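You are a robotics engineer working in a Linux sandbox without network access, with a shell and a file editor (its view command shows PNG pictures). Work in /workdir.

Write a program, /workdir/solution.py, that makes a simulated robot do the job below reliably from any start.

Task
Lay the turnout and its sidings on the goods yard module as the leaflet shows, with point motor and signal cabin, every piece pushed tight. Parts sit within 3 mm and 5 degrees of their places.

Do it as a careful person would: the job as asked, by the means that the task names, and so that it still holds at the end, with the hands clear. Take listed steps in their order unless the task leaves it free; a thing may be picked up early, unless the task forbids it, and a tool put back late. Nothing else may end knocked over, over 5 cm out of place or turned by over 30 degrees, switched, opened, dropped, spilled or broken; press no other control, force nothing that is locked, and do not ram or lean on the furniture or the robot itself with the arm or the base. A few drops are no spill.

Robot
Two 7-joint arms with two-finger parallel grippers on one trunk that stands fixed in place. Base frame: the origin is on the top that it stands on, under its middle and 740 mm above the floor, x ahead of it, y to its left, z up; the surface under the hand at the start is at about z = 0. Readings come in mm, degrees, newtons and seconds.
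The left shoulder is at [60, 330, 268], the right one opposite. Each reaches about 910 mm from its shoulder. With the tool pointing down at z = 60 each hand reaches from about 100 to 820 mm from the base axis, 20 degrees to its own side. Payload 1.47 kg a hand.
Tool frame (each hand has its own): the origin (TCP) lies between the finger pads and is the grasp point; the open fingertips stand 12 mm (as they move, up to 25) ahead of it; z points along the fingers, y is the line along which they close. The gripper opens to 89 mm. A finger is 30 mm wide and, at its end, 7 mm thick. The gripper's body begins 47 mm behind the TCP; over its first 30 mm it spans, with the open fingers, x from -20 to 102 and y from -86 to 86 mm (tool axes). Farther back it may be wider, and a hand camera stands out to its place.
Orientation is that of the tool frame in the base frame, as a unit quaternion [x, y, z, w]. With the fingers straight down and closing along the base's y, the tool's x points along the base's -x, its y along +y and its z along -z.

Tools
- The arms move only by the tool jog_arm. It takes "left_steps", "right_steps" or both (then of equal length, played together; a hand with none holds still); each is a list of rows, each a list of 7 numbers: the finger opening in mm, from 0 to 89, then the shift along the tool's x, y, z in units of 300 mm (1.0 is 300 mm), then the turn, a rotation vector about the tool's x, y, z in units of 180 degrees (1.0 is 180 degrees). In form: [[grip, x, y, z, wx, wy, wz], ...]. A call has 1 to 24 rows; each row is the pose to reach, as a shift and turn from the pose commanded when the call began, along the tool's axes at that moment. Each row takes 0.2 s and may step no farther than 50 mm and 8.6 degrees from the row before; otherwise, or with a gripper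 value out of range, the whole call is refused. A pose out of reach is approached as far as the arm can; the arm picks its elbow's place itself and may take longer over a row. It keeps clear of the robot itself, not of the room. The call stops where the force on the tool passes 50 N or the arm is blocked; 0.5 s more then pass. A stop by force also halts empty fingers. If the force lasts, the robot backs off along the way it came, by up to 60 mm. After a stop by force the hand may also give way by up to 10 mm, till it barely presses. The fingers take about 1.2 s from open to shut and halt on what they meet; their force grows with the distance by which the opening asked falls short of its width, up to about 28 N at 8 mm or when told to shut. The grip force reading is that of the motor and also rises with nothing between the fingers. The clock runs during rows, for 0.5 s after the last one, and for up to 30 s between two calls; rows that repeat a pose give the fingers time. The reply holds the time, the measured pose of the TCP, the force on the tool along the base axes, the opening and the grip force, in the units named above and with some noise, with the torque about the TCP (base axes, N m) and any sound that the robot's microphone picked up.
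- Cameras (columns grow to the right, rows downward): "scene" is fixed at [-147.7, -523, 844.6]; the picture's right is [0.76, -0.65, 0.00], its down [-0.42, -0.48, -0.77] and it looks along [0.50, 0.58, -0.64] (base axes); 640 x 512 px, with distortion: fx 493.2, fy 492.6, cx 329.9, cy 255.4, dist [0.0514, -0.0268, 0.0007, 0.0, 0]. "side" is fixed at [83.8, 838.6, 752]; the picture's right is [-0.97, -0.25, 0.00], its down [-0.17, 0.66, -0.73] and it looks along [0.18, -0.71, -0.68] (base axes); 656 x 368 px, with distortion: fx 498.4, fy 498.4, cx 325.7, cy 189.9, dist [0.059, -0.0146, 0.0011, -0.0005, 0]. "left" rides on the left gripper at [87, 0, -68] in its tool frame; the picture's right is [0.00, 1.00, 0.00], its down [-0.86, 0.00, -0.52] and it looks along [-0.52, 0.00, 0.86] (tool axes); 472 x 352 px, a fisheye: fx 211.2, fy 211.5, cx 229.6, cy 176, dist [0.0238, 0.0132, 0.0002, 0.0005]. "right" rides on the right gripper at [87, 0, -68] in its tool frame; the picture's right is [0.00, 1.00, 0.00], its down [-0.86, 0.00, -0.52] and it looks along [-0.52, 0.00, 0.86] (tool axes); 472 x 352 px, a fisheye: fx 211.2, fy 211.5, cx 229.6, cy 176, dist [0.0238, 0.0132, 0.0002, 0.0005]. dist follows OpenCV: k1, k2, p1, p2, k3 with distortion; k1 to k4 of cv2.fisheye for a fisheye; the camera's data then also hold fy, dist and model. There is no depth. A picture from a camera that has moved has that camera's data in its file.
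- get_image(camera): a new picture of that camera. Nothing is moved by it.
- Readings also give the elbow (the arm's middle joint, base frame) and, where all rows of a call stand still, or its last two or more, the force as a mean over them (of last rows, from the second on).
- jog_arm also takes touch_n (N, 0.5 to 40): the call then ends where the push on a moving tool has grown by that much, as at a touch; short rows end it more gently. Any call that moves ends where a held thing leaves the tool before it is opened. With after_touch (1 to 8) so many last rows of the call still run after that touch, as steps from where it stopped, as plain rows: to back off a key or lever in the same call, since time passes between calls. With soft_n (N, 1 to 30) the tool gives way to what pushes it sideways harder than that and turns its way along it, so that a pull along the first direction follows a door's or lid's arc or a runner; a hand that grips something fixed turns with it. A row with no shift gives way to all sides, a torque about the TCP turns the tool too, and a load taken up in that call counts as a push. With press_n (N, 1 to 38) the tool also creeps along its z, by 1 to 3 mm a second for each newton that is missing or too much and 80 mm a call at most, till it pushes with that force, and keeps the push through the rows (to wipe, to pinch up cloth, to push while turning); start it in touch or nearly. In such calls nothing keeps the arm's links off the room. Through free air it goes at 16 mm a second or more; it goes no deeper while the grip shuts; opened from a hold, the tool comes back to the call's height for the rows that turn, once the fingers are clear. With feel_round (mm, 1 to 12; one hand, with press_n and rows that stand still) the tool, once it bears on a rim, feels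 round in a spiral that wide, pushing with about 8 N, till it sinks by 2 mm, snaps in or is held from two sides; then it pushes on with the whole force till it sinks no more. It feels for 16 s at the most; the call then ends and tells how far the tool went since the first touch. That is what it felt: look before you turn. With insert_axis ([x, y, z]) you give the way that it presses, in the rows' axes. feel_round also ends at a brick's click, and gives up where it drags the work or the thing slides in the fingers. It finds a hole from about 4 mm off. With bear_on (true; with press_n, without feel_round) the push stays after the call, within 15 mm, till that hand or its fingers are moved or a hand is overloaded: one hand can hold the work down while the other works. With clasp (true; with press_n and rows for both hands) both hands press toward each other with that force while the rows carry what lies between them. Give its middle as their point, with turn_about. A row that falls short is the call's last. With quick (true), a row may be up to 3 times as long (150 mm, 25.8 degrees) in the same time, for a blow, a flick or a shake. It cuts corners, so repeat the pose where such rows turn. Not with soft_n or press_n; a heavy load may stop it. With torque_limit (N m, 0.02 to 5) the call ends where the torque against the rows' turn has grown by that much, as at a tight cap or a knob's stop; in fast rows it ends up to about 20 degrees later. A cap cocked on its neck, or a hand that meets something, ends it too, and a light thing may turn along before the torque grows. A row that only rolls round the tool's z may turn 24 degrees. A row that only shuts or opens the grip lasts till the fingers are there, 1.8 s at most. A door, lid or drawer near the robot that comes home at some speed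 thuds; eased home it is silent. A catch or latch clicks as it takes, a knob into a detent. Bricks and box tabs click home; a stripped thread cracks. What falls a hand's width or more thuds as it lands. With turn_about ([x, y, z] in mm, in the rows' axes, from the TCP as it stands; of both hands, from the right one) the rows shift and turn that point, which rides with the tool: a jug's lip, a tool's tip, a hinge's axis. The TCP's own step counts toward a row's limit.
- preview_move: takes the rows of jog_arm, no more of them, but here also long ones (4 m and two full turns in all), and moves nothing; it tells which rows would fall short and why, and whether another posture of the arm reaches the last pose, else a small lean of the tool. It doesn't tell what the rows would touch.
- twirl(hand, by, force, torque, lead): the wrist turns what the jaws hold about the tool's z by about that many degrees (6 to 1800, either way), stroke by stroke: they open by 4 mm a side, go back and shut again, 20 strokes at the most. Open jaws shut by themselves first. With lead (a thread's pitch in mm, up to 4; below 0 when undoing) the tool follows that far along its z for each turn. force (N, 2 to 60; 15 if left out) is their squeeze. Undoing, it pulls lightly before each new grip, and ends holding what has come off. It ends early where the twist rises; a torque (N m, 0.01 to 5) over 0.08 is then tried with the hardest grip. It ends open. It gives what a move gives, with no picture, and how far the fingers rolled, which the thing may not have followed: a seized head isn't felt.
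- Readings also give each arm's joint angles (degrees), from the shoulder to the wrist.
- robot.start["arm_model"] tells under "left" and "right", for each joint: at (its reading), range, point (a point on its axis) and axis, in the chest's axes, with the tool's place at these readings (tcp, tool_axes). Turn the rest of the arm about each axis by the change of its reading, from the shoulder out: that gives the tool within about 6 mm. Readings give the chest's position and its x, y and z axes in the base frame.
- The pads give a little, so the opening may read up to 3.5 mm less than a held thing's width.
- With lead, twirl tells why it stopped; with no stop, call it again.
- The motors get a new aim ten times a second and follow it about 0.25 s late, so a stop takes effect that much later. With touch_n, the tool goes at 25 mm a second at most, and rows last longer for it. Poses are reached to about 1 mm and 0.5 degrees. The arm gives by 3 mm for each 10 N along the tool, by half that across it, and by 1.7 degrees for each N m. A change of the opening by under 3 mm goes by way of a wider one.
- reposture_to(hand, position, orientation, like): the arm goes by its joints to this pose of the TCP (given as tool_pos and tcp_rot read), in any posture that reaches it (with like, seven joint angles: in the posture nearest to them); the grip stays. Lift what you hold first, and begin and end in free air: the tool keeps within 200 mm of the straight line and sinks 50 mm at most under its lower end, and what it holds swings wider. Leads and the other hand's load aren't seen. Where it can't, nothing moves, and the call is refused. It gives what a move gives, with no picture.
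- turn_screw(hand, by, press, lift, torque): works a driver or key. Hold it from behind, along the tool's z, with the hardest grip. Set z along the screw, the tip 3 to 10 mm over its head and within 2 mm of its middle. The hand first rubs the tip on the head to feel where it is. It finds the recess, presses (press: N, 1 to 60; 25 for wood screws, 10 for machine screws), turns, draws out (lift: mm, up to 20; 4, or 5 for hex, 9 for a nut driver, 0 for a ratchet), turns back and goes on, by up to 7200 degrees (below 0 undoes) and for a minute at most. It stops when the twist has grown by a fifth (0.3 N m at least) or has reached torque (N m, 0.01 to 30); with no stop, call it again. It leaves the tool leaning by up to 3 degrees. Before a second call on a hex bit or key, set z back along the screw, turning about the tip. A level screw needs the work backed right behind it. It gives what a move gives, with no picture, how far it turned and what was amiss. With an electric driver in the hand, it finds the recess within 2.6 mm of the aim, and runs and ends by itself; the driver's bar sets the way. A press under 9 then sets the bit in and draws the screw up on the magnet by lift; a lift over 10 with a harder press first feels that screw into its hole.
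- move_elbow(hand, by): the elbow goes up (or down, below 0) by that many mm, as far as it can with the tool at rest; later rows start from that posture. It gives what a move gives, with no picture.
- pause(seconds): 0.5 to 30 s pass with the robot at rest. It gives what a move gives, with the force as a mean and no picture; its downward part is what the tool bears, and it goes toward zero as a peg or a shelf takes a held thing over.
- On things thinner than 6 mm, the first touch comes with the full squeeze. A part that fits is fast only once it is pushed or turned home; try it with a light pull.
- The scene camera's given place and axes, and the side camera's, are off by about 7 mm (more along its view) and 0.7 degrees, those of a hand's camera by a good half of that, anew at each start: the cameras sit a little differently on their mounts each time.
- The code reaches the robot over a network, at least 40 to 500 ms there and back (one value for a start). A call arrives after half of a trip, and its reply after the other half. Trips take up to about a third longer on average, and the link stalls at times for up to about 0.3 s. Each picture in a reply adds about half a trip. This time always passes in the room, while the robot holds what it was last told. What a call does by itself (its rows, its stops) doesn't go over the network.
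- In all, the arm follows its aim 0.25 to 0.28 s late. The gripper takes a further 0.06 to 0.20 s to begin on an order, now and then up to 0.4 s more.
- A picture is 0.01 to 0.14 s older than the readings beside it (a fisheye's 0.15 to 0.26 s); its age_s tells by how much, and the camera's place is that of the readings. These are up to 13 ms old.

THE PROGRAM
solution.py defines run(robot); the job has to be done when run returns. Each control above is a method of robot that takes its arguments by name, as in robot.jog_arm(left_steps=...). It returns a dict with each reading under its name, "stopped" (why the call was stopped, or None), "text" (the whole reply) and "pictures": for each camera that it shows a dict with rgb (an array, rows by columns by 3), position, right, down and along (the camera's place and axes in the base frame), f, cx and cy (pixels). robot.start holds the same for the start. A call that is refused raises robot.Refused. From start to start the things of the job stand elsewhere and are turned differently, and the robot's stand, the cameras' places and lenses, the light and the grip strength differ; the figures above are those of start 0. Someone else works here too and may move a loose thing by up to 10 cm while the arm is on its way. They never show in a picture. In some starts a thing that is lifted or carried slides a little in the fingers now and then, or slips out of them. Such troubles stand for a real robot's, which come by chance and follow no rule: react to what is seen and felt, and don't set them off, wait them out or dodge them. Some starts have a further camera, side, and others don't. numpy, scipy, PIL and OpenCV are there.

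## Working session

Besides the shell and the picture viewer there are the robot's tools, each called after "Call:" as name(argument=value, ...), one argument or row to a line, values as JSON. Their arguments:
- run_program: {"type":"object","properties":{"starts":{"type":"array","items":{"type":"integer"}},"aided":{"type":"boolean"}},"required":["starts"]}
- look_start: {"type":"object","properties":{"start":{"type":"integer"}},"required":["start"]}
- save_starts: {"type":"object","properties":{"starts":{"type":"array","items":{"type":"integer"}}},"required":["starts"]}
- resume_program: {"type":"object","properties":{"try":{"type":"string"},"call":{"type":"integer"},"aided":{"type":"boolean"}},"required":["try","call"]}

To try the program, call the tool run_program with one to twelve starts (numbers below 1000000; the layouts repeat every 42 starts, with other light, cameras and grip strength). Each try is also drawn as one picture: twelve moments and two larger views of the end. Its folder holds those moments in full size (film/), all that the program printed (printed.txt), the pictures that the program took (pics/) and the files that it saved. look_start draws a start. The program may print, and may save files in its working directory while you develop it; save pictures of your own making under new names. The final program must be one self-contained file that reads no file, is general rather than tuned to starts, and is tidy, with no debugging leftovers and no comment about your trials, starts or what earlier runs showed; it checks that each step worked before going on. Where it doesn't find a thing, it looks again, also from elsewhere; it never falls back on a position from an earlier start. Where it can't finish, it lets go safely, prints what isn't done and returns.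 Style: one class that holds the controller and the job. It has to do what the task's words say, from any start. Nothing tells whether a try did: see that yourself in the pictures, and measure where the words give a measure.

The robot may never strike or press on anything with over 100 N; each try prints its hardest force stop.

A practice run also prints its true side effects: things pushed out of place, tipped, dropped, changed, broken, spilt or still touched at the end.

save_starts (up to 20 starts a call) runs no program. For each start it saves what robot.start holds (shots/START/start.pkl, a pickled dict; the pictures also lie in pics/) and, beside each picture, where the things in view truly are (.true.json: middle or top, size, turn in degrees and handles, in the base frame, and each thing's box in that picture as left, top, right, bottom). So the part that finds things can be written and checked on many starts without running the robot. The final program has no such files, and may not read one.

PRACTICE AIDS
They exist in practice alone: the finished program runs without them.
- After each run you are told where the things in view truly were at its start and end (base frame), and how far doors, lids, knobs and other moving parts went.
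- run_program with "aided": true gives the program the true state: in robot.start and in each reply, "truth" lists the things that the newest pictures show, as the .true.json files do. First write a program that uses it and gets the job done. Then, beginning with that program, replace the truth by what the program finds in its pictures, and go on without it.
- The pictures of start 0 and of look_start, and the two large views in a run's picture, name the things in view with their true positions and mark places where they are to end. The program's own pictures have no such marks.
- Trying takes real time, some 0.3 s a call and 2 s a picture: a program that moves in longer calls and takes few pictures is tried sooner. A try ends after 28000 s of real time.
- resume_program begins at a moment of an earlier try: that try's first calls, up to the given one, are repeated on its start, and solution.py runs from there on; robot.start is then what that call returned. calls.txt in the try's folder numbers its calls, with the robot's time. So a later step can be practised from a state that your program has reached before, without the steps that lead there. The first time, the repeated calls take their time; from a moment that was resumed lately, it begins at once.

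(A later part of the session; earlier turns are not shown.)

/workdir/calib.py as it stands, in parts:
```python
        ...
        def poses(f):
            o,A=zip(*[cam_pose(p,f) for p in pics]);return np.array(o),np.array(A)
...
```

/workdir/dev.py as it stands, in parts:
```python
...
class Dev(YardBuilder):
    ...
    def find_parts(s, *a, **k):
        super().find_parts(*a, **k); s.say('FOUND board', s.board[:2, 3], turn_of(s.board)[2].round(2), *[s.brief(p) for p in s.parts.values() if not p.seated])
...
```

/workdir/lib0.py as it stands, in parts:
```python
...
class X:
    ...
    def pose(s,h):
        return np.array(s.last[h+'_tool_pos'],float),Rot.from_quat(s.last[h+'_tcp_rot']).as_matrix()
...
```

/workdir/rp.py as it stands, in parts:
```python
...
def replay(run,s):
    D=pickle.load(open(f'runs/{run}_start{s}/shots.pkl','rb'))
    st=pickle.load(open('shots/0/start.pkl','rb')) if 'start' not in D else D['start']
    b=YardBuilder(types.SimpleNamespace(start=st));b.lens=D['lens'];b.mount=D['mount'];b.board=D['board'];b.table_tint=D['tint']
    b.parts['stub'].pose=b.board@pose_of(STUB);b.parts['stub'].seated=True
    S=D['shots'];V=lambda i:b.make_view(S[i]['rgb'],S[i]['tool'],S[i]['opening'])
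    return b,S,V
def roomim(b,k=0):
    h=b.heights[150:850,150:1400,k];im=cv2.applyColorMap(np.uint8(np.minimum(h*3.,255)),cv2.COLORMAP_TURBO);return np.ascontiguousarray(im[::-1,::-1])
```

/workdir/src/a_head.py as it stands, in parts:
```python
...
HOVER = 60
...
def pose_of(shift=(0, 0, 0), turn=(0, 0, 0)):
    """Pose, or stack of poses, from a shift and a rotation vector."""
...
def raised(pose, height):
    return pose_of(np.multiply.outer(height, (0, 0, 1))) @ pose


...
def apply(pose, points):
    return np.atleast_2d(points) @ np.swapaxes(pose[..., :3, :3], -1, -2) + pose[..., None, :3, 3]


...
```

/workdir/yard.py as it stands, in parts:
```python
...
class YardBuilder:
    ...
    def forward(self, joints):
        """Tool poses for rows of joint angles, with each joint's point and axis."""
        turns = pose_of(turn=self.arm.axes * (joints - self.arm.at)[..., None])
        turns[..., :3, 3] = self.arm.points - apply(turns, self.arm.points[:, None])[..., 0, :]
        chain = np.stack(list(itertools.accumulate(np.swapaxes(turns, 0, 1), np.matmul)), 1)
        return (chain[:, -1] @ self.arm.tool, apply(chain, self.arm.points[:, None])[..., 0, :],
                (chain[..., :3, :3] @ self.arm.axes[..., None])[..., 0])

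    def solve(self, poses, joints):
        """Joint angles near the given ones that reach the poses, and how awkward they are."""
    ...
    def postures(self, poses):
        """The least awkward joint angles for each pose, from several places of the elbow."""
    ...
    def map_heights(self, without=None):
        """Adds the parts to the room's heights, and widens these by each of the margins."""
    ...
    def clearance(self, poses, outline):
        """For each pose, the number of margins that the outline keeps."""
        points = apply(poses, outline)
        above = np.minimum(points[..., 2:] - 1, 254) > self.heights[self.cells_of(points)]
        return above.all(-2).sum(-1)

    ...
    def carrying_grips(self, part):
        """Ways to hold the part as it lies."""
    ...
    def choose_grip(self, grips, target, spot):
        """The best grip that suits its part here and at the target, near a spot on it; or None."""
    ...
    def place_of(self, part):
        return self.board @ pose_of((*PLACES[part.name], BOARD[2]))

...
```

```bash
cd /workdir; cat src/b_models.py src/c_camera.py
```

```text
    # ---------------------------------------------------------------- models of the parts

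    @staticmethod
    def track_middle(name, run):
        """Sideways offset of the turnout's branch, or of the curve, so far from the pins."""
        if name == 'turnout':
            return -np.interp(run, [0, 30, 64, 104, 144, 238], [0, 0.6, 2.8, 6.2, 12, 27.2])
        if name == 'curve':
            return -BRANCH_SLOPE * (run - np.maximum(run - 66, 0) ** 2 / 148)
        return 0 * run

    def carve(self, name):
        """The part as a block of voxels that hold their material, and that block's corner."""
        size = TRACK_LENGTH.get(name, 22)
        corner = np.array([-41, -size - 2, -1])
        axes = [np.arange(low + VOXEL / 2, high, VOXEL) for low, high in zip(corner, (16, 24, 47))]
        x, y, z = np.meshgrid(*axes, indexing='ij', sparse=True)
        voxels = np.zeros([len(axis) for axis in axes], np.uint8)

        def paint(material, where):
            voxels[np.broadcast_to(where, voxels.shape)] = MATERIALS.index(material)

        def span(value, low, high):
            return (value > low) & (value < high)

        if name == 'point motor':
            paint('black', (abs(x) < 7) & (abs(y) < 21) & span(z, 0, 14))
            paint('copper', (np.hypot(x, z - 14) < 4) & span(abs(y), 4.5, 17.5))
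            paint('rod', span(x, -20, 0) & (abs(y) < 0.5) & span(z, 15, 16))
            paint('steel', (abs(x) < 7) & (abs(y) < 2) & span(z, 14, 17))
        elif name == 'signal cabin':
            walls = (abs(x) < 12) & (abs(y) < 20)
            panes = (x < -11) & (abs(y) < 18.5) & (abs(abs(y) % 6.3 - 3.15) < 2.4)
            panes = panes | (abs(y) > 19) & (span(x, -10, -5) | span(x, -3.5, 1.5))
            door = (x < -11) & span(y, 8, 14)
            paint('brick', walls & span(z, 0, 18))
            paint('cream', walls & span(z, 19, 36))
            paint('window', walls & (span(z, 18, 19) | panes & span(z, 26, 34.5)
                                     | door & span(z, 0, 13)))
            eaves = np.minimum(14 - abs(x), 22 - abs(y))
            paint('roof', (eaves > 0) & span(z, 36, 37 + eaves * 8 / 14))
        else:
            near = self.track_middle(name, -y)
            far = near if name == 'curve' else 0 * y
            run = -y - BRANCH_SLOPE * x if name == 'curve' else -y
            body = (run > 0) & (-y < size)
            across = np.minimum(abs(x - near), abs(x - far))
            rails = (abs(abs(x - near) - 5) < 0.5) | (abs(abs(x - far) - 5) < 0.5)
            paint('block', body & span(x, near - 11, far + 11) & span(z, 0, 14.5))
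            paint('track', body & (z > 14) & ((across < 8.5) & (z < 15.5) | rails & (z < 17)))
            if name != 'stub':
                radius = np.minimum(1.8, run + PIN_LENGTH + 1.2)
                paint('brass', span(run, -PIN_LENGTH, 0) & (np.hypot(across - 6.5, z - 7) < radius))
            if name == 'feeder':
                paint('green', span(x, 7, 11) & span(run, 25, 39) & span(z, 14.5, 19.5))
            elif name == 'level crossing':
                paint('deck', (abs(x) < 10.5) & span(run, 15, 41) & span(z, 14.5, 17))
            elif name == 'red buffer stop':
                paint('red', (abs(x) < 9) & span(run, 26, 29.5) & span(z, 21, 26.5))
            elif name == 'concrete buffer stop':
                paint('concrete', (abs(x) < 8.5) & span(run, 31, 44) & span(z, 14.5, 28))
                paint('yellow', (abs(x) < 9) & span(run, 28.5, 31) & span(z, 20.5, 25.5))
        return voxels, corner

    def model(self, name):
        """The part's surface as patches of three sizes; a row is place, area vector, material."""
        voxels, corner = self.carve(name)
        skins = {1: [], 2: [], 7: []}
        for axis, sign in itertools.product(range(3), (1, -1)):
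            faces = np.argwhere((voxels > 0) & (np.roll(voxels, -sign, axis) == 0))
            normal = sign * np.eye(3)[axis]
            places, material = corner + (faces + 0.5 + normal / 2) * VOXEL, voxels[tuple(faces.T)]
            for cell, rows in skins.items():
                key = ((places - corner) // cell).astype(int) @ [1 << 24, 1 << 15, 1 << 6] + material
                _, first, patch, count = np.unique(key, True, True, True)
                middles = np.stack([np.bincount(patch, value) / count for value in places.T], 1)
                rows.append(np.c_[middles, np.outer(count * VOXEL ** 2, normal), material[first]])
        fine, medium, coarse = (np.vstack(rows) for rows in skins.values())
        solid = corner + (np.argwhere(voxels) + 0.5) * VOXEL
        return SimpleNamespace(name=name, voxels=voxels, corner=corner, fine=fine, medium=medium,
                               coarse=coarse, middle=solid.mean(0), long=np.ptp(solid[:, 1]) > 100,
                               pose=None, views=[], snapped=False, seated=False)

    # ---------------------------------------------------------------- the hand's camera

    def pixels(self, points):
        """Where points given in the camera's frame appear in its fisheye picture."""
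        radius = np.hypot(points[..., 0], points[..., 1]) + 1e-6
        angle = np.arctan2(radius, points[..., 2])
        square, (k1, k2, k3, k4) = angle * angle, map(float, self.lens['dist'])
        scale = angle * (1 + square * (k1 + square * (k2 + square * (k3 + square * k4)))) / radius
        return np.stack([points[..., 0] * scale * self.lens['f'] + self.lens['cx'],
                         points[..., 1] * scale * self.lens['fy'] + self.lens['cy']], -1)

    def project(self, view, points):
        camera = view.tool @ self.mount
        return self.pixels((points - camera[:3, 3]) @ camera[:3, :3])

    def eye(self, view):
        return (view.tool @ self.mount)[:3, 3]

    def sample(self, view, image, points):
        """The image's values at a two-dimensional array of points in the room."""
        where = self.project(view, points).astype(np.float32)
        return cv2.remap(image, where, None, cv2.INTER_LINEAR)

    def make_view(self, rgb, tool, opening):
        """A picture as brightness and two tints, with the hand's state when it was taken."""
        red, green, blue = np.log(rgb.astype(np.float32) + 8).transpose(2, 0, 1)
        colour = np.dstack([green, red - blue, green - (red + blue) / 2])
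        view = SimpleNamespace(tool=tool, opening=opening, colour=colour, odds=None)
        self.mark_clear(view)
        return view

    def mark_clear(self, view):
        """Marks the pixels that show neither the robot nor the rim of the lens."""
        rows, columns = np.indices(view.colour.shape[:2])
        down = (rows - self.lens['cy']) / self.lens['f']
        right = (columns - self.lens['cx']) / self.lens['f']
        clear = ((np.hypot(down, right) < 1) & (down < 0.55)).astype(np.uint8)
        bodies = [apply(view.tool, fill(box, 8)) for box in self.finger_boxes(view.opening)]
        rings = yawed(np.arange(0, 360, 15))[:, None, :3, 0] * POST_RADIUS + grid([0], [0], [0, 60, 120])[0]
        bodies += [rings.reshape(-1, 3) + post for post in self.posts]
        for body in bodies:
            points = apply(np.linalg.inv(view.tool @ self.mount), body)
            if (points[:, 2] > 0).any():
                outline = cv2.convexHull(self.pixels(points[points[:, 2] > 0]).astype(np.int32))
                cv2.fillConvexPoly(clear, outline, 0)
        view.clear = cv2.erode(clear, disc(2), borderValue=0).astype(np.float32)

    def relative_colour(self, view):
        """The picture with the table's tint and the local light level taken out."""
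        colour = view.colour - np.float32([0, *self.table_tint])
        light, tint, green = cv2.resize(colour, None, fx=0.25, fy=0.25,
                                        interpolation=cv2.INTER_AREA).transpose(2, 0, 1)
        ground = (abs(tint + 0.08) < 0.17) & (abs(green + 0.02) < 0.06) & (view.clear[::4, ::4] > 0)
        level = overall = np.percentile(light[ground] if ground.any() else light, 65)
        for _ in range(3):
            weight = (ground & (light > level - 0.22)).astype(np.float32)
            level = ((cv2.GaussianBlur(weight * light, (0, 0), 6) + 0.01 * overall)
                     / (cv2.GaussianBlur(weight, (0, 0), 6) + 0.01))
        colour[..., 0] -= cv2.resize(level, colour.shape[1::-1])
        return colour

    def material_odds(self, view):
        """For each material and pixel, the log odds of that material against bare ground.

        The first layer instead holds the odds of anything at all but bare ground.
        """
        if view.odds is None:
            colour = self.relative_colour(view)
            fit = []
            for shades in COLOURS.values():
                fit.append(sum(share / np.prod(spread) / (
                    1 + (((colour - np.float32(mean)) / np.float32(spread)) ** 2).sum(-1) / 6) ** 4.5
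                    for share, mean, spread in shades))
            top = grid(np.linspace(-1, 1, 130), np.linspace(-1, 1, 600), [1]).reshape(-1, 3) * BOARD
            on_board = self.silhouette(view, apply(self.board, top))
            on_board = np.clip(cv2.blur(on_board, (5, 5)), 0.002, 0.998)
            ground = on_board * fit[1] + (1 - on_board) * fit[0]
            fit[0] = np.full_like(ground, 60)
            view.odds = np.log((np.float32(fit) + FLOOR) / np.float32(ground + FLOOR)).clip(-3, 3)
            view.odds[[MATERIALS.index(material) for material in TELLTALES]] *= 3
        return view.odds

    def silhouette(self, view, points):
        mask = np.zeros(view.clear.shape, np.float32)
        column, row = np.round(self.project(view, points)).astype(int).T
        inside = (row >= 0) & (row < mask.shape[0]) & (column >= 0) & (column < mask.shape[1])
        mask[row[inside], column[inside]] = 1
        return cv2.morphologyEx(mask, cv2.MORPH_CLOSE, np.ones((5, 5), np.uint8))

    def find_spot(self, view, point, sign, reach):
        """Pixel of a brass peg (sign 1) or a bluish screw (sign -1) near a point, or None."""
        steps = np.arange(-reach - 8, reach + 8.1, 0.5)
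        offsets = grid(steps, steps, [0])[:, :, 0]
        ray = point - self.eye(view)
        if -ray[2] < 0.72 * length(ray) or self.sample(view, view.clear, point + offsets).min() < 1:
            return None
        tint = sign * self.sample(view, view.colour, point + offsets)[..., 1]
        tint = cv2.GaussianBlur(tint, (0, 0), 2)
        ring = disc(14) - np.pad(disc(11), 3)
        contrast = (tint - cv2.dilate(tint, ring)) * (length(offsets) <= reach)
        peak = np.unravel_index(contrast.argmax(), contrast.shape)
        if contrast[peak] < 0.03:
            return None
        distance = length(offsets - offsets[peak])
        tint -= np.median(tint[(distance > 5.5) & (distance < 7)])
        weight = np.clip(tint / tint[peak] - 0.25, 0, 0.4) * (distance < 5.5)
        return self.project(view, point + np.tensordot(weight, offsets) / weight.sum())

    def find_table_tint(self, views):
        patch = grid(np.arange(130, 300, 3), np.arange(-100, 350, 3), [0])[:, :, 0]
        self.table_tint = np.median(np.vstack([
            self.sample(view, view.colour, patch)[self.sample(view, view.clear, patch) == 1]
            for view in views]), 0)[1:]

    def find_board(self, views):
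        """Rough pose of the board, from a rectangle of its colour seen from above."""
        plan = grid(np.arange(150, 650, 2), np.arange(-450, 950, 2), [BOARD[2]])[:, :, 0]
        total = weights = 1e-3
        for view in views:
            tint = cv2.GaussianBlur(view.colour, (0, 0), 1)[..., 1:] - self.table_tint
            alike = np.exp(-(((tint - COLOURS['board'][0][1][1:]) / (0.07, 0.04)) ** 2).sum(-1))
            rays = plan - self.eye(view)
            weight = self.sample(view, view.clear, plan) * (rays[..., 2] / length(rays)) ** 6
            total, weights = total + weight * self.sample(view, alike, plan), weights + weight
        evidence = np.float32(total / weights - 0.5) * (weights > 0.02)
        around = grid(np.arange(-190, 191, 2), np.arange(-310, 311, 2), [0])[:, :, 0]
        fits = []
        for yaw in np.arange(-20, 20.1, 0.5):
            outside = (abs(around @ yawed(yaw)[:3, :3]) - BOARD)[..., :2].max(-1)
            kernel = np.float32(np.clip(-outside, -1, 1) * (outside < 10))
            match = cv2.filter2D(evidence, -1, kernel / abs(kernel).sum(),
                                 borderType=cv2.BORDER_CONSTANT)
            fits.append((2 * match.max(), *plan.reshape(-1, 3)[match.argmax(), :2], yaw))
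        quality, x, y, yaw = max(fits)
        self.board = pose_of((x, y, 0), (0, 0, yaw))
        return quality > 0.5

    def calibrate(self, views):
        """Fits the board's pose and the camera's mount together to the screws and pegs."""
        marks, board, mount = np.array(SCREWS + PEGS), self.board, self.mount

        def misses(change):
            self.mount = mount @ pose_of(change[:3], change[3:6])
            self.board = board @ pose_of((*change[6:8], 0), (0, 0, change[8]))
            places = apply(self.board, marks)
            errors = [self.project(view, places[mark]) - pixel for view, mark, pixel in sightings]
            return np.concatenate(errors + [change[:3] / 20, change[3:6] / 2, change[6:] / 100])

        change = np.zeros(9)
        for reach in (11, 5, 3):
            sightings = [(view, mark, self.find_spot(view, place, 1 if mark >= len(SCREWS) else -1, reach))
                         for view in views for mark, place in enumerate(apply(self.board, marks))]
            sightings = [sighting for sighting in sightings if sighting[2] is not None]
            change = least_squares(misses, change, loss='soft_l1', f_scale=0.3).x
            errors = misses(change)
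        for view in views:
            self.mark_clear(view)
        return len(sightings) >= 24 and np.median(abs(errors)) < 0.5

    @staticmethod
    def fingertip(opening):
        """How far the fingertips stand ahead of the TCP; their links swing as they close."""
        return np.sqrt(55 ** 2 - (opening / 2 - 9) ** 2) - 29.7

    def finger_boxes(self, opening):
        """Pad, rib, link and knuckle of both fingers as pairs of corners in the tool's frame."""
        tip, inner = self.fingertip(opening), opening / 2
        return [((-half, side * near, tip - top), (half, side * far, tip - bottom))
                for half, near, far, bottom, top in ((15, inner, inner + 7.5, 0, 38),
                                                     (9, inner + 7, inner + 13.5, 8, 38),
                                                     (16, inner + 2, inner + 22, 38, 53),
                                                     (18, inner + 4, inner + 40, 51, 75))
                for side in (1, -1)]
```

```bash
cd /workdir; cat src/d_find.py; cat dev.py rp.py tail.py build.py sm.sh lg.sh t4.py
```

```text
    # ---------------------------------------------------------------- finding the parts

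    def evidence(self, view, part):
        """The view's material odds, blanked where the hand or another known part shows."""
        others = [apply(other.pose, other.fine[:, :3]) for other in self.parts.values()
                  if other is not part and other.pose is not None]
        taken = cv2.dilate(self.silhouette(view, np.vstack(others)), disc(1))
        return self.material_odds(view) * (view.clear * (1 - taken))

    def visible(self, part, patches, pose, view):
        """Those patches that face the camera and are not hidden by the part itself."""
        rays = apply(np.linalg.inv(pose), self.eye(view)) - patches[:, :3]
        facing = (rays * patches[:, 3:6]).sum(1) > 0
        patches, rays = patches[facing], rays[facing] / length(rays[facing])[:, None]
        start = patches[:, :3] + 0.3 * np.sign(patches[:, 3:6]) - part.corner
        cells = (start + np.arange(0.5, 30, 0.8)[:, None, None] * rays) // VOXEL
        cells = np.clip(cells.astype(int), 0, np.array(part.voxels.shape) - 1)
        return patches[~part.voxels[tuple(cells.T)].any(1)]

    def support(self, view, odds, patches, poses):
        """Summed odds under the patches for each pose, and the pixels that they cover."""
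        into_camera = np.float32(np.linalg.inv(view.tool @ self.mount) @ poses)
        patches = np.float32(patches)
        places = apply(into_camera, patches[:, :3])
        areas = patches[:, 3:6] @ np.swapaxes(into_camera[:, :3, :3], 1, 2)
        covered = np.maximum(-np.einsum('ijk,ijk->ij', places, areas), 0)
        covered *= self.lens['f'] ** 2 / np.einsum('ijk,ijk->ij', places, places) ** 1.5
        where = self.pixels(places)
        height, width = view.clear.shape
        where = np.float32(np.clip(where, 0, (width - 1, height - 1)))
        counted = covered * cv2.remap(view.clear, where, None, cv2.INTER_NEAREST)
        where[..., 1] += height * patches[:, 6]
        found = cv2.remap(odds.reshape(-1, width), where, None, cv2.INTER_LINEAR)
        return (covered * found).sum(1), counted.sum(1)

    def refine(self, part, pose, sights, spread, rough=False):
        """Best pose near a guess, given pairs of a view and its evidence.

        spread tells how far the part may be shifted along and turned about the base's axes.
        """
        free, mean = np.flatnonzero(spread), np.zeros(6)
        covariance = np.diag(np.square(spread, dtype=float)[free])
        pivot = pose_of(apply(pose, part.middle)[0])
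        random = np.random.default_rng(0)

        def moved(change):
            return pivot @ pose_of(change[..., :3], change[..., 3:]) @ np.linalg.inv(pivot) @ pose

        def score(poses):
            return np.sum([self.support(view, odds, patches, poses)
                           for (view, odds), patches in zip(sights, shown)], 0)

        for skin in [part.coarse] if rough else [part.medium, part.medium if part.long else part.fine]:
            shown = [self.visible(part, skin, moved(mean), view) for view, _ in sights]
            for _ in range(3 + 2 * len(free)):
                steps = np.zeros((6 * len(free), 6))
                steps[:, free] = random.multivariate_normal(0 * free, covariance, len(steps))
                steps = np.vstack([steps, -steps])
                doubt = (5 if rough else 40) * length((mean + steps)[:, free] / np.take(spread, free)) ** 2
                best = steps[np.argsort(doubt - score(moved(mean + steps))[0])[:2 * len(free)]]
                mean += best.mean(0)
                covariance = 0.55 * covariance + 0.45 * best[:, free].T @ best[:, free] / len(best)
        total, pixels = score(moved(mean)[None])[:, 0]
        return SimpleNamespace(pose=moved(mean), score=total, quality=total / (pixels + 50))

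    def occupied(self, views, points):
        """For a two-dimensional array of points, the share of views that show no bare ground there."""
        votes, weights = np.zeros((2, *points.shape[:2]))
        for view in views:
            rays = points - self.eye(view)
            weight = self.sample(view, view.clear, points) * (rays[..., 2] / length(rays)) ** 4
            taken = cv2.blur(np.float32(self.material_odds(view)[0] > 0), (3, 3))
            votes += weight * self.sample(view, taken, points)
            weights += weight
        return np.float32(votes / (weights + 0.02))

    def on_ground(self, points):
        """The points of the table or the board under these."""
        on_board = (abs(apply(np.linalg.inv(self.board), points)) < BOARD)[..., :2].all(-1)
        return np.concatenate([points[..., :2], BOARD[2] * on_board[..., None]], -1)

    def resting(self, part, turn=(0, 0, 0)):
        """The part, turned so, lying on the ground with its middle over the origin."""
        pose = pose_of(turn=turn) @ pose_of(-part.middle)
        return raised(pose, -apply(pose, part.medium[:, :3])[:, 2].min())

    def crowding(self, view, part, pose):
        """How much of a ring around the part shows anything but ground and known parts."""
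        shape = self.silhouette(view, apply(pose, part.fine[:, :3]))
        ring = (cv2.dilate(shape, disc(6)) > cv2.dilate(shape, disc(2))) & (view.clear > 0)
        return (self.evidence(view, part)[0][ring] > 0.5).sum() / (ring.sum() + 1)

    def search(self, part, views, cells, blobs, rest):
        """Best fit of the part with its middle on one of the cells, which lie in numbered blobs."""
        sights = [(view, self.evidence(view, part)) for view in views]
        ranks = length(cells[:, None] - [self.eye(view) for view in views]).argsort(1).argsort(1)
        turned = yawed(np.arange(0, 360, 6 if part.long else 15)) @ rest
        poses = pose_of(cells)[:, None] @ turned
        patches = part.coarse[part.coarse[:, 3:6] @ rest[2, :3] > -1]
        patches = patches[length(patches[:, 3:6]) > 6][::3 if part.long else 1]
        sums = np.zeros((2, *poses.shape[:2]))
        for (view, odds), rank in zip(sights, ranks.T):
            near = np.flatnonzero(rank < 3)
            for batch in (near[first:first + 20] for first in range(0, len(near), 20)):
                found = self.support(view, odds, patches, poses[batch].reshape(-1, 4, 4))
                sums[:, batch] += np.reshape(found, (2, -1, len(turned)))
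        quality, fits = sums[0] / (sums[1] + 50), []
        while len(fits) < 5 and quality.max() > (fits[0].quality - 1 if fits else -np.inf):
            cell, yaw = np.unravel_index(quality.argmax(), quality.shape)
            near = [sight for sight, rank in zip(sights, ranks[cell]) if rank < 3]
            blob = np.flatnonzero(blobs == blobs[cell])
            yaws = yaw - np.arange(0, len(turned), len(turned) // (2 if part.long else 4))
            fit = max((self.refine(part, poses[blob[quality[blob, yaw].argmax()], yaw], near,
                                   (5, 5, 0, 0, 0, 6), rough=True) for yaw in yaws),
                      key=lambda fit: fit.quality)
            fit.quality -= 4 * np.mean([self.crowding(view, part, fit.pose) for view, _ in near])
            fits = sorted(fits + [fit], key=lambda fit: -fit.quality)
            quality[blob] = -np.inf
        return fits[0]

    def find_parts(self, views):
        """Finds the loose parts in a survey, surest first, and maps the other things about."""
        plan = grid(np.arange(-10, 540, 3), np.arange(-330, 900, 3), [0])[:, :, 0]
        plan = self.on_ground(plan)
        taken = cv2.blur(self.occupied(views, plan + (0, 0, 8)), (3, 3))
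        across, along, _ = np.moveaxis(apply(np.linalg.inv(self.board), plan), -1, 0)
        taken[across > BOARD[0] - 5] = 0
        for part in self.parts.values():
            part.pose = part.pose if part.seated else None
        rounds = [(names, RESTS[:1]) for names in (['turnout'], ['curve'], PLACES, PLACES, PLACES)]
        for names, rests in rounds + [(PLACES, RESTS[1:])]:
            free = np.uint8((taken > 0.5) & (self.gap_to_parts(plan) > 4))
            depth = cv2.distanceTransform(free, cv2.DIST_L2, 3)
            ridge = (depth > cv2.dilate(depth, disc(2)) - 0.5) & (depth > 0) & (depth < 10)
            ridge &= abs(along) < 400
            blobs = cv2.connectedComponents(free)[1][ridge]
            fits = [(self.search(part, views, plan[ridge], blobs, self.resting(part, rest)), part)
                    for part in map(self.parts.get, names) if part.pose is None and ridge.any()
                    for rest in rests]
            for fit, part in sorted(fits, key=lambda pair: -pair[0].quality):
                if (part.pose is None and fit.quality > 0.8
                        and self.gap_to_parts(apply(fit.pose, part.middle))[0] > 5):
                    part.pose = fit.pose
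        self.clutter = plan[(taken > 0.65) & (self.gap_to_parts(plan) > 12)]
        self.map_room()

    def gap_to_parts(self, points):
        """How far each point is from the nearest known part, seen from above."""
        known = [apply(part.pose, part.medium[:, :3]) for part in self.parts.values()
                 if part.pose is not None]
        return cKDTree(np.vstack(known)[:, :2]).query(points[..., :2], distance_upper_bound=80)[0]

    def sight(self, part, views, flips=(0,)):
        """Brings the part's pose up to date from close views; it has to be about where it was."""
        sights = [(view, self.evidence(view, part)) for view in views]
        centre = pose_of(apply(part.pose, part.middle)[0])
        guesses = centre @ yawed(np.array(flips)) @ np.linalg.inv(centre) @ part.pose
        fit = max((self.refine(part, guess, sights, (3, 3, 0, 0, 0, 3)) for guess in guesses),
                  key=lambda fit: fit.score)
        if fit.quality < 0.8:
            raise Trouble(f'the {part.name} is not where it was')
        part.pose, part.views = fit.pose, views

    def find_rest(self, part, views):
        """Tells from close views on which of its sides the part lies."""
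        sights = [(view, self.evidence(view, part)) for view in views]
        steps = np.arange(-12, 13, 4)
        cells = apply(part.pose, part.middle) + grid(steps, steps, [0]).reshape(-1, 3)
        cells, scores = self.on_ground(cells), []
        for rest in RESTS:
            rough = self.search(part, views, cells, np.zeros(len(cells)), self.resting(part, rest))
            scores.append(self.refine(part, rough.pose, sights, (3, 3, 0, 0, 0, 3)))
        scores[0].score *= 1.03
        part.pose = max(scores, key=lambda fit: fit.score).pose


import pickle, time
np.set_printoptions(suppress=True, linewidth=200, precision=1)
class Dev(YardBuilder):
    def __init__(s, robot):
        s.shots = []; s.out = open('log.txt', 'w'); s.tag = ''
        super().__init__(robot)
    def say(s, *a): print(*a, file=s.out, flush=True)
    def act(s, control, **k):
        aim = s.aim.copy()
        if control == 'jog_arm': r = k['left_steps'][-1]; aim = aim @ pose_of(np.array(r[1:4]) * 300, np.array(r[4:]) * 180)
        old = s.readings
        try:
            ok = super().act(control, **k)
            if s.readings is old: s.say('   !! refused', control)
            return ok
        except Trouble as t: s.say('   !!', t); raise
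        finally:
            l = s.readings; snd = [t.replace('(left hand): the force on the tool changed by as much as was asked; the commanded pose now','')[:150] for t in l['text'].split('\n') if not t.startswith(('left_', 'right_', 'chest', 'clock', 'left joints'))]
            if control != 'pause' or snd: s.say('  ', control[:3], '%.0f' % l['clock'], {a: b for a, b in k.items() if a in ('touch_n', 'press_n')} or '', l['left_tool_pos'], (s.tool() - aim)[:3, 3] if control == 'jog_arm' else (np.array(k['like']) - l[k['hand'] + '_joint angles']).__abs__().max().round() if 'like' in k else '', np.round(l['left_joint angles']).astype(int), 'F', l['left_wrist_force'], 'o', l['left_opening'], snd or '')
    def make_view(s, rgb, tool, opening):
        s.shots.append(dict(rgb=rgb, tool=tool, opening=opening, tag=s.tag, held=s.held and (s.held.part.name, s.held.pose), poses={n: p.pose for n, p in s.parts.items()}))
        v = super().make_view(rgb, tool, opening); v.n = len(s.shots) - 1; return v
    def brief(s, p): return '%s(%.1f %.1f %.1f)' % (p.name[:3], *apply(p.pose, (p.fine[:, :3].min(0) + p.fine[:, :3].max(0)) / 2)[0, :2], np.degrees(np.arctan2(p.pose[1, 0], p.pose[0, 0]))) if p.pose is not None else p.name + ' NONE'
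    def find_parts(s, *a, **k):
        super().find_parts(*a, **k); s.say('FOUND board', s.board[:2, 3], turn_of(s.board)[2].round(2), *[s.brief(p) for p in s.parts.values() if not p.seated])
    def refine(s, part, pose, sights, *a, **k):
        f = super().refine(part, pose, sights, *a, **k)
        if not k.get('rough'):
            d = np.linalg.inv(pose) @ f.pose; e = np.linalg.inv(s.place_of(part)) @ f.pose
            s.say(' fit', part.name[:3], [v.n for v, _ in sights], 'q%.2f s%.0f' % (f.quality, f.score), 'd', apply(d, part.middle)[0] - part.middle, turn_of(d), *(('off', apply(e, part.middle)[0] - part.middle, turn_of(e)[2].round(1)) if length(e[:3, 3]) < 40 else ()))
        return f
    def grasp(s, g):
        part = g.part; P = part.pose @ g.pose; s.say('GRASP', s.brief(part), 'yaw %.0f' % np.degrees(np.arctan2(-P[0, 1], P[1, 1])), 'lean %.0f' % np.degrees(np.arctan2(P[2, 0], -P[2, 2])), 'w%.1f o%.1f cost%.1f' % (g.width, g.gap, g.cost), g.centre, 'to', g.target[:2, 3])
        super().grasp(g)
    def find_rest(s, part, views):
        super().find_rest(part, views); s.say('REST', part.pose[2, :3])
    def fit(s, part, unsure):
        s.tag = part.name; s.say('==', part.name)
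        try: super().fit(part, unsure)
        except Trouble as t: s.say('TROUBLE', t); raise
    def inspect(s, tol):
        s.tag = 'inspect'; s.say('== inspect'); super().inspect(tol); s.say('OFFSETS', *[s.offset_of(s.parts[n]) for n in LAST_CHECKS])
def resumed(robot, s):
    now = robot.start; robot.start = pickle.load(open(f'/workdir/shots/{s}/start.pkl', 'rb'))
    b = Dev(robot); b.readings = now; b.aim = b.tool(); return b
def dump(b):
    import resource
    b.say('cpu', time.process_time(), resource.getrusage(0).ru_maxrss // 1000)
    pickle.dump(dict(shots=b.shots, lens={k: v for k, v in b.lens.items() if k != 'rgb'}, mount=b.mount, board=b.board, tint=b.table_tint), open('shots.pkl', 'wb'))
def run(robot):
    b = Dev(robot)
    try: b.run()
    finally: dump(b)
# replay helpers on a dev run's shots
from off import *
import types,sys,resource
def replay(run,s):
    D=pickle.load(open(f'runs/{run}_start{s}/shots.pkl','rb'))
    st=pickle.load(open('shots/0/start.pkl','rb')) if 'start' not in D else D['start']
    b=YardBuilder(types.SimpleNamespace(start=st));b.lens=D['lens'];b.mount=D['mount'];b.board=D['board'];b.table_tint=D['tint']
    b.parts['stub'].pose=b.board@pose_of(STUB);b.parts['stub'].seated=True
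    S=D['shots'];V=lambda i:b.make_view(S[i]['rgb'],S[i]['tool'],S[i]['opening'])
    return b,S,V
def roomim(b,k=0):
    h=b.heights[150:850,150:1400,k];im=cv2.applyColorMap(np.uint8(np.minimum(h*3.,255)),cv2.COLORMAP_TURBO);return np.ascontiguousarray(im[::-1,::-1])


def run(robot):
    YardBuilder(robot).run()
import glob,sys,os
def source(extra=''):
    fs=sorted(glob.glob('/workdir/src/[a-y]_*.py'));t=open(fs[0]).read().replace('#COLOURS\n',open('/workdir/src/colours.txt').read())
    return t+open('/workdir/src/class.txt').read()+''.join(open(f).read() for f in fs[1:])+extra
def load():
    import types;m=types.ModuleType('yard');open('/workdir/yard.py','w').write(source());exec(compile(source(),'/workdir/yard.py','exec'),m.__dict__);return m
if __name__=='__main__':
    open('/workdir/solution.py','w').write(source(''.join(open(f).read() for f in sys.argv[1:])))
#!/bin/bash
# one line per try: sounds, troubles, number of pushes
for f in runs/$1_*/log.txt; do echo $(dirname $f | sed 's/.*start//'): $(grep -E "^==|heard|TROUBLE|touch_n': 1[05]|press_n|refused|OFFSETS|^cpu|REST|out of reach" $f | sed -E "s/^== (...).*/|\1/; s/^TROUBLE (the )?(.{0,28}).*/T(\2)/; s/^ +(...) .*heard: ([a-z, ]+).*/\2/; s/.*press_n.*/FEEL/; s/.*touch_n': 15.*/P15/; s/.*touch_n.*stopped in.*/x/; s/.*out of reach.*/REACH/; /touch_n/d; s/ +!! refused.*/REF/; s/^cpu ([0-9]+)[.0-9]*/cpu \1/; s/snap/s/" | tr '\n' ' ' | sed 's/ \+/ /g; s/\[ /[/g'); done
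#!/bin/bash
# lg.sh run start from-pattern lines [all]
f=runs/$1_start$2/log.txt
if [ -z "$5" ]; then grep -E "^==|GRASP|heard|TROUBLE|touch_n': 1[08]|press_n|fit|HOLD|cpu|!!|FOUND|stopped" $f; else cat $f; fi | sed -E 's/\[ *-?[0-9]+( +-?[0-9]+){6}\]//; s/stopped in row/row/; s/  lies on the row.*//; s/ +/ /g; s/touch_n/t/' | cut -c1-200 | awk "/$3/{p=1} p" | head -$4
# offline planning on the true layouts
from off import *
from lay import things
import types,sys
def offline(s):
    st=pickle.load(open(f'shots/{s}/start.pkl','rb'));r=types.SimpleNamespace(start=st)
    b=YardBuilder(r);L=things(s);T=truths(b,L)
    oil=[t['centre'] for t in L if t['name'].startswith('oil')]
    if oil: bx,by=(390 if oil[0][0]<415 else 440),oil[0][1]-84-285+0
    else:
        ab=[t['centre'] for t in L if 'footing' in t['name']];bx,by=440,max(a[1] for a in ab)+381
    b.board=pose_of((bx,by,0));b.parts['stub'].pose=b.board@pose_of(STUB)
    for n in PLACES: b.parts[n].pose=T[n]
    b.map_room();return b
def d(g):
    if not g: return 'NONE'
    P=g.part.pose@g.pose;return 'L%d w%.0f+%.0f c%.1f'%(np.degrees(np.arccos(-P[2,2].clip(-1,1)))*np.sign(P[2,0]+1e-9)+.1,g.width,g.gap-g.width,g.cost)
if __name__=='__main__':
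  for s in map(int,sys.argv[1:]):
    b=offline(s);out=[];t=time.time()
    for n in PLACES:
        p=b.parts[n];pl=b.place_of(p);tg=pl@pose_of((-RUN_UP/6*(n=='curve'),-RUN_UP,0)) if n in TRACK_LENGTH else pl
        b.map_heights(p);G=b.carrying_grips(p);g=b.choose_grip(G,tg,p.middle)
        if not g or g.cost>4.5:
            o=n[:3]+' '+d(g)
            if not g or g.cost>6: o+=' aside '+d(b.detour(p,G))
            out.append(o)
        if n in TRACK_LENGTH:
            p.pose=tg;g=b.choose_grip(b.pushing_grips(p),pl,np.array([0,-24,0]))
            if not g or s==0 or g.cost>6: out.append(n[:3]+' push '+d(g)+(' s%.0f'%g.centre[1] if g else ''))
        p.pose=pl
    print(s,'%.0fs'%(time.time()-t),' | '.join(out),flush=True)
```

```bash
cd /workdir; ./lg.sh 023 23 "FOUND" 40 all; cat off.py | head -30
```

```text
FOUND board [439.9 167.7] 0.01 fee(164.2 340.6 25.6) tur(328.3 287.2 10.5) lev(244.1 171.0 1.7) red(249.7 -18.6 15.1) cur(339.2 49.0 -10.0) con(316.8 -83.1 -30.6) poi(192.0 240.3 -92.6) sig(183.6 38.6
== feeder
 rep 83 [197.6, 237.5, 77.0] 1.0 F [-0.1, 0.1, 0.0] o 88.6 
 rep 86 [285.7, 331.0, 55.3] 2.0 F [0.2, -0.7, 0.6] o 88.6 
 fit fee [13, 14] q2.41 s12145 d [-0.3 0.2 0. ] [ 0. 0. -0.1]
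 fit fee [13, 14] q1.47 s7532 d [ 0.1 -2.2 0. ] [0. 0. 0.]
GRASP fee(163.9 340.7 25.5) yaw -64 lean 45 w22.0 o31.0 cost5.0 [ -0. -33.5 12.7] to [455.8 382.2]
TROUBLE found no way to the feeder
 jog 95 [285.6, 330.8, 55.4] [ 0.2 -0.3 0.2] F [-0.1, -0.9, 0.6] o 88.6 
 jog 96 [285.4, 330.9, 115.1] [-0. -0.2 -0.1] F [-0.4, -1.0, 0.9] o 88.6 
 jog 97 [285.2, 331.1, 115.1] [-0.2 0. -0.1] F [0.4, 0.2, -0.4] o 88.6 
 rep 100 [253.1, 644.3, 184.2] 1.0 F [-0.9, -1.2, 0.1] o 88.6 
 rep 104 [252.8, 514.2, 183.5] 0.0 F [-0.2, -0.5, 0.5] o 88.6 
 rep 108 [252.8, 384.0, 183.7] 0.0 F [0.1, 0.4, -0.4] o 88.6 
 rep 111 [253.6, 253.8, 183.7] 3.0 F [-0.6, -1.0, -0.4] o 88.6 
 rep 115 [253.0, 125.1, 184.5] 3.0 F [-0.1, 0.2, 0.1] o 88.6 
 rep 119 [252.3, -6.1, 183.4] 3.0 F [-0.1, 0.1, -0.2] o 88.6 
 rep 123 [252.5, -135.7, 184.2] 2.0 F [-0.6, -0.2, -0.4] o 88.6 
FOUND board [439.9 167.7] 0.01 fee(163.9 341.1 25.2) tur(327.8 287.1 10.3) lev(244.0 171.0 2.3) red(249.0 -19.0 15.5) cur(338.6 49.2 -9.8) con(317.0 -83.0 -31.6) poi(191.9 240.3 -92.3) sig(182.9 38.3 
== feeder
 rep 140 [197.9, 238.4, 77.6] 1.0 F [-0.1, 0.6, -0.2] o 88.6 
 rep 145 [285.4, 331.5, 55.3] 2.0 F [-0.1, 0.4, 0.1] o 88.6 
 fit fee [22, 23] q2.40 s12123 d [-0.3 -0.1 0. ] [0. 0. 0.1]
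 fit fee [22, 23] q0.91 s4184 d [-0. 1.7 -0. ] [ 0.3 0. -0. ]
 fit fee [22, 23] q0.96 s4456 d [ 0. 0.1 -0.1] [ 0.2 -0. 0. ]
 fit fee [22, 23] q-0.17 s-520 d [ 0.8 0. -0.1] [ 0. -3.1 -0. ]
 fit fee [22, 23] q-0.42 s-1301 d [-5.8 -0. 0.4] [ 0. 1.2 -0. ]
 fit fee [22, 23] q0.49 s2530 d [-2.9 -0.1 0. ] [-0. -0. -1.9]
REST [0. 0. 1.]
 fit fee [22, 23] q2.40 s12123 d [ 0. -0. 0.] [0. 0. 0.]
 fit fee [22, 23] q1.43 s7363 d [-0.1 -2.9 0. ] [0. 0. 0.1]
GRASP fee(163.8 340.9 25.5) yaw -65 lean 60 w22.0 o31.0 cost5.8 [ 0. -31.7 12.6] to [455.8 382.2]
TROUBLE found no way to the feeder
 jog 159 [285.3, 331.6, 55.2] [0.2 0. 0. ] F [-0.2, 0.8, -0.6] o 88.6 
 jog 160 [284.7, 331.4, 115.6] [-0.4 -0.2 0.4] F [0.1, 0.1, 0.2] o 88.6 
 jog 161 [284.8, 331.4, 115.5] [-0.3 -0.2 0.3] F [0.6, -0.4, -0.6] o 88.6 
 rep 164 [332.6, 644.1, 193.9] 2.0 F [-0.5, -0.1, -0.1] o 88.6 
 rep 169 [333.4, 514.6, 193.7] 0.0 F [0.4, 0.5, 0.4] o 88.6 
 rep 172 [332.6, 384.1, 193.7] 1.0 F [-0.1, -0.2, -0.4] o 88.6 
 rep 176 [333.0, 253.8, 193.4] 0.0 F [-0.2, 0.7, -0.5] o 88.6 
import build,pickle,numpy as np,cv2,time
from scipy.spatial.transform import Rotation as Rot
Y=build.load();globals().update({k:v for k,v in Y.__dict__.items() if not k.startswith('__')})
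np.set_printoptions(suppress=True,linewidth=200)
TN=dict(zip(('feeder','turnout','level','red','curved','concrete','point','signal'),PLACES))
def toolpose(p): return pose_of(p['left_tool_pos'],Rot.from_quat(p['left_tcp_rot']).as_rotvec(degrees=True))
_models={}
def blank(p):
    import copy
    b=YardBuilder.__new__(YardBuilder);b.lens=p;b.posts=np.array([[60,330,0],[0,0,0.]])
    c=np.eye(4);c[:3]=np.array([p['right'],p['down'],p['along'],p['position']]).T
    b.mount=np.linalg.inv(toolpose(p))@c;b.mount=pose_of(b.mount[:3,3],turn_of(b.mount))
    if not _models: _models.update({n:b.model(n) for n in [*PLACES,'stub']})
    b.parts={n:copy.copy(m) for n,m in _models.items()}
    return b
def views_of(b,S): return {k:b.make_view(p['rgb'],toolpose(p),p['left_opening']) for k,p in S.items() if p['model']=='fisheye'}
def truthpose(b,t):
    n=TN[t['name'].split()[0]];P=b.parts[n].fine[:,:3];c=(P.min(0)+P.max(0))/2
    T=pose_of([*t['centre'][:2],t['foot_top_z'][0]],(0,0,t['yaw']+(90 if n[:3] in('poi','sig') else 0)))
    return T@pose_of([-c[0],-c[1],0])
def truths(b,L): return {TN[t['name'].split()[0]]:truthpose(b,t) for t in L if t['name'].split()[0] in TN and 'cloth' not in t['name']}
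def setup(s):
    S=pickle.load(open(f'runs/014_start{s}/shots.pkl','rb'));b=blank(S['s0']);V=views_of(b,S);sv=[V[f's{i}'] for i in range(6)]
    b.find_table_tint(sv);ok=b.find_board(sv);ok2=b.calibrate([v for k,v in V.items() if len(k)==2])
    T=truths(b,[t for p in S.values() for t in p['truth']])
    return b,S,V,T,(ok,ok2)
if __name__=='__main__':
    for s in (0,2,5,10,16,22):
        t=time.time();b,S,V,T,ok=setup(s);print(s,ok,b.board[:2,3].round(2),turn_of(b.board)[2].round(2),b.mount[:3,3].round(1),round(time.time()-t,1))
    ims=[]
```

```bash
cd /workdir; cat > t8.py <<'E'
from rp import *
b,S,V=replay('023',23)
sv=[V(i) for i in range(15,22)]
b.find_parts(sv)
p=b.parts['feeder'];tg=b.place_of(p)@pose_of((0,-26,0))
b.map_heights(p);G=b.carrying_grips(p);g=b.choose_grip(G,tg,p.middle)
b.map_heights()
print(g.cost,g.poses[0][:3,3],g.joints.round())
start=S[14]['tool'];j=b.postures(start[None])[0][0];print(j.round())
goal=raised(p.pose@g.pose,HOVER)
for op in (89,31):
    outline=b.outline(op)
    floors = np.arange(25, 300, 15)
    ups, overs = (raised(pose, np.maximum(floors - apply(pose, outline)[:, 2].min(), 0)) for pose in (start, goal))
    firsts, fc = b.solve(ups, j)
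    lasts, lc = b.solve(overs, b.postures(goal[None])[0])
    print(op,b.clearance(np.array([ups[-1], overs[-1]]), outline),fc.round(1),lc.round(1))
    print([b.clearance(raised(b.forward(np.linspace(firsts[i],lasts[i],60))[0],-12),outline).min() for i in range(len(floors))])
cv2.imwrite('v/r.png',roomim(b))
E
OMP_NUM_THREADS=1 python t8.py
```

```text
5.559667219298724 [171.22981357 325.62230546  30.9706818 ] [-24. -14.  68. 170.  -6.  57. 159.]
[  9. -17.   2. 166. -20.  46. 147.]
89 [4 0] [0.1 0.1 0.1 0.  0.  0.  0.  0.  0.  0.  0.  0.  0.  0.  0.  0.  0.  0.  0. ] [0.4 0.4 0.4 0.4 0.3 0.2 0.2 0.2 0.1 0.1 0.1 0.1 0.1 0.1 0.1 0.1 0.1 0.1 0.1]
[np.int64(0), np.int64(0), np.int64(0), np.int64(0), np.int64(0), np.int64(0), np.int64(0), np.int64(0), np.int64(0), np.int64(0), np.int64(0), np.int64(0), np.int64(0), np.int64(0), np.int64(0), np.int64(0), np.int64(0), np.int64(0), np.int64(0)]
31 [4 3] [0.1 0.1 0.  0.  0.  0.  0.  0.  0.  0.  0.  0.  0.  0.  0.  0.  0.  0.  0. ] [0.4 0.4 0.4 0.4 0.2 0.2 0.2 0.2 0.1 0.1 0.1 0.1 0.1 0.1 0.1 0.1 0.1 0.1 0.1]
[np.int64(3), np.int64(3), np.int64(3), np.int64(3), np.int64(3), np.int64(3), np.int64(3), np.int64(3), np.int64(3), np.int64(3), np.int64(3), np.int64(3), np.int64(3), np.int64(3), np.int64(3), np.int64(3), np.int64(3), np.int64(3), np.int64(3)]
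```

```bash
cd /workdir; grep -n -E "refused|other arm|body" -B2 -A2 runs/023_start10/log.txt | cut -c1-260 | head -70; head -3 runs/023_start10/log.txt | cut -c1-250; grep -n -i -E "refus" runs/023_start10/calls.txt | cut -c1-400 | head -20
```

```text
143- fit red [32] q2.37 s4295 d [ 0.5 -0.1  0. ] [ 0.   0.  -0.5] off [ 0.8 -0.9  0. ] -0.5
144-== curve
145:   !! refused reposture_to
146-   rep 310  [406.5, -25.2, 100.3] 45.0 [ 47  15  -1 121   0  45 135] F [0.0, -0.3, 0.0] o 30.8 
147:   !! refused reposture_to
148-   rep 310  [406.5, -25.2, 100.3] 45.0 [ 47  15  -1 121   0  45 135] F [0.0, -0.3, 0.0] o 30.8 
149-   jog 312  [406.5, -24.2, 140.5] [0.5 0.8 0.5] [ 47  11  -1 119   0  51 136] F [-0.5, 0.4, 0.5] o 30.8 
150:   !! refused reposture_to
151-   rep 312  [406.5, -24.2, 140.5] 46.0 [ 47  11  -1 119   0  51 136] F [-0.5, 0.4, 0.5] o 30.8 
152-   rep 314  [183.0, -81.8, 122.4] 2.0 [ 76  12   4 120 -15  65 148] F [-1.0, -0.3, 1.0] o 30.8 
--
183- fit cur [37] q2.64 s15476 d [1.3 1.3 0. ] [ 0.  0. -0.] off [1.4 0.3 0. ] -0.0
184-== concrete buffer stop
185:   !! refused reposture_to
186-   rep 375  [363.8, -64.4, 102.1] 28.0 [ 53  15  -1 121   1  44 139] F [-0.4, 0.0, 0.2] o 31.4 
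187-   rep 378  [187.3, -177.3, 98.9] 1.0 [ 81  30   0  96 -13  70 148] F [-1.2, -0.3, 0.1] o 31.4 
188:   jog 379  [187.0, -177.6, 83.9] [-0.  -0.6 20. ] [ 81  32   0  97 -13  68 148] F [-0.3, -0.1, -0.3] o 31.4 ['left hand out of reach, approached as far as the arm can: row 2 (row 2: the arm would meet the other arm; short by 19.0 mm and 0.0 degrees)']
189-   jog 380  [187.3, -176.8, 111.2] [ 0.3  0.8 -2.4] [ 81  29   1  96 -13  71 147] F [0.4, 0.7, -0.8] o 31.4 
190-   rep 382  [216.9, -229.8, 124.7] 1.0 [ 70  18   3 119  11  24 154] F [0.4, 0.0, -0.6] o 31.4 
   rep 5  [312.4, 405.2, 246.3] 27.0 [-49 -48  25 149  19  77 144] F [0.5, 0.0, -0.4] o 88.8 
   jog 6  [312.4, 405.2, 246.3] [ 0.   0.  -0.1] [-49 -48  25 149  19  77 144] F [0.4, 0.2, 0.5] o 88.8 
   rep 9  [289.8, 646.8, 218.3] 2.0 [-49 -20  -2 141  -9  52  44] F [0.7, 0.6, 0.6] o 88.8 
```

```bash
cd /workdir; grep -l "not where" runs/*/log.txt runs/*/printed.txt 2>/dev/null; ls runs; cat lay.py | head -30; ls shots
```

```text
runs/017_start9/log.txt
runs/017_start9/printed.txt
003_start7
004_start1
005_start1
006_start1
007_start1
008_start1
009_start1
010_start1
011_start1
012_start1
013_start1
014_start0
014_start10
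014_start16
014_start2
014_start22
014_start5
015_start3
016_start3
016_start5
016_start7
016_start8
017_start0
017_start1
017_start10
017_start11
017_start15
017_start2
017_start22
017_start23
017_start27
017_start4
017_start6
017_start9
018_start4
019_start4
020_start4
021_start4
022_start4
023_start10
023_start15
023_start22
023_start23
import json,glob,numpy as np,cv2
def things(s):
    T={}
    for f in glob.glob(f'shots/{s}/pics/*.true.json'):
        for t in json.load(open(f))['things']: T[(t['name'],round(t['centre'][0]),round(t['centre'][1]))]=t
    return [t for t in T.values() if 'size' in t and 'yaw' in t]
PN=('feeder','turnout','level','red buf','curved','concrete','point','signal')
def rect(t):
    s=t['size'];w,l=(s[0],s[2]) if t['tilt']==90 else (s[0],s[1])
    a=np.radians(t['yaw']);R=np.array([[np.cos(a),-np.sin(a)],[np.sin(a),np.cos(a)]])
    return np.array([[-w,-l],[w,-l],[w,l],[-w,l]])/2@R.T+t['centre'][:2]
if __name__=='__main__':
  ims=[]
  for s in range(30):
    im=np.full((560,1000,3),255,np.uint8)
    f=lambda P:np.c_[780-P[:,1],560-P[:,0]].astype(np.int32)
    n=0
    for t in things(s):
        p=t['name'].startswith(PN);n+=p
        cv2.polylines(im,[f(rect(t))],True,(0,0,255) if p else (120,120,120),3)
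        if p: cv2.putText(im,t['name'][:2],tuple(f(np.array([t['centre']]))[0].tolist()),0,1.0,(200,0,0),2)
    cv2.circle(im,(450,500),63,(0,0,0),2);cv2.circle(im,(780,560),50,(0,0,0),2)
    cv2.putText(im,f'{s} ({n})',(10,40),0,1.4,(0,0,0),3);cv2.rectangle(im,(0,0),(999,559),(0,0,0),2);ims.append(im)
  from mont import mont
  mont(ims,5,0.38)
0
1
10
11
12
13
14
15
16
17
18
19
2
20
21
22
23
24
25
26
27
28
29
3
4
5
6
7
8
9
```

```bash
cd /workdir; grep -n "not where" -B8 -A3 runs/017_start9/log.txt | cut -c1-220 | head -50; cat runs/017_start9/printed.txt | head; python lay.py
```

```text
121-   rep 328  [251.2, -6.0, 190.8] 4.0 [ 59  -6   4 129  -4  66 155] F [0.0, 0.9, -0.1] o 88.5 
122-   rep 333  [251.3, -135.5, 190.8] 2.0 [ 94  17 -28 102   4  72 155] F [-0.2, 0.2, -0.9] o 88.5 
123-FOUND board [439.9 267.5] -0.01 lev(369.8 -112.6 -94.5) red(225.9 113.6 24.9) cur(322.1 93.8 -19.8) con(173.2 58.0 1.8) poi(326.2 538.5 -88.3) sig(150.7 452.9 -0.5)
124-== level crossing
125-   rep 353  [367.0, -128.1, 127.9] 0.0 [ 52  14   2 123  23  29 125] F [-0.5, 0.2, 0.4] o 88.5 
126-   rep 360  [274.6, -150.4, 127.7] 2.0 [60 30  2 92 10 76 28] F [0.7, 0.9, -0.1] o 88.5 
127- fit lev [39, 40] q0.77 s3644 d [ 1.  -1.5  0. ] [ 0.  0. -0.]
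128- fit lev [39, 40] q0.77 s3647 d [-1.   1.1  0. ] [0.  0.  0.2]
129:TROUBLE the level crossing is not where it was
130-   jog 369  [274.3, -150.9, 127.9] [-0.3 -0.3  0.1] [60 30  2 92 10 76 28] F [0.4, 0.3, -0.6] o 88.5 
131-   jog 371  [274.5, -150.8, 130.1] [-0.1 -0.2  0.1] [60 30  2 91 10 76 28] F [-0.6, -0.1, -1.7] o 88.5 
132-   jog 372  [274.5, -150.8, 129.8] [-0.1 -0.2 -0.2] [60 30  2 91 10 76 28] F [0.0, 0.0, -0.3] o 88.5 
The feeder is in its place.
The turnout is in its place.
Looking again: found no grip for pushing the level crossing.
Looking again: the level crossing is not where it was.
The level crossing is in its place.
Looking again: found no grip for pushing the red buffer stop.
Looking again: found no grip for pushing the red buffer stop.
Looking again: found no grip for pushing the red buffer stop.
Giving up: the red buffer stop could not be fitted.
Not done: red buffer stop, curve, concrete buffer stop, point motor, signal cabin.
```

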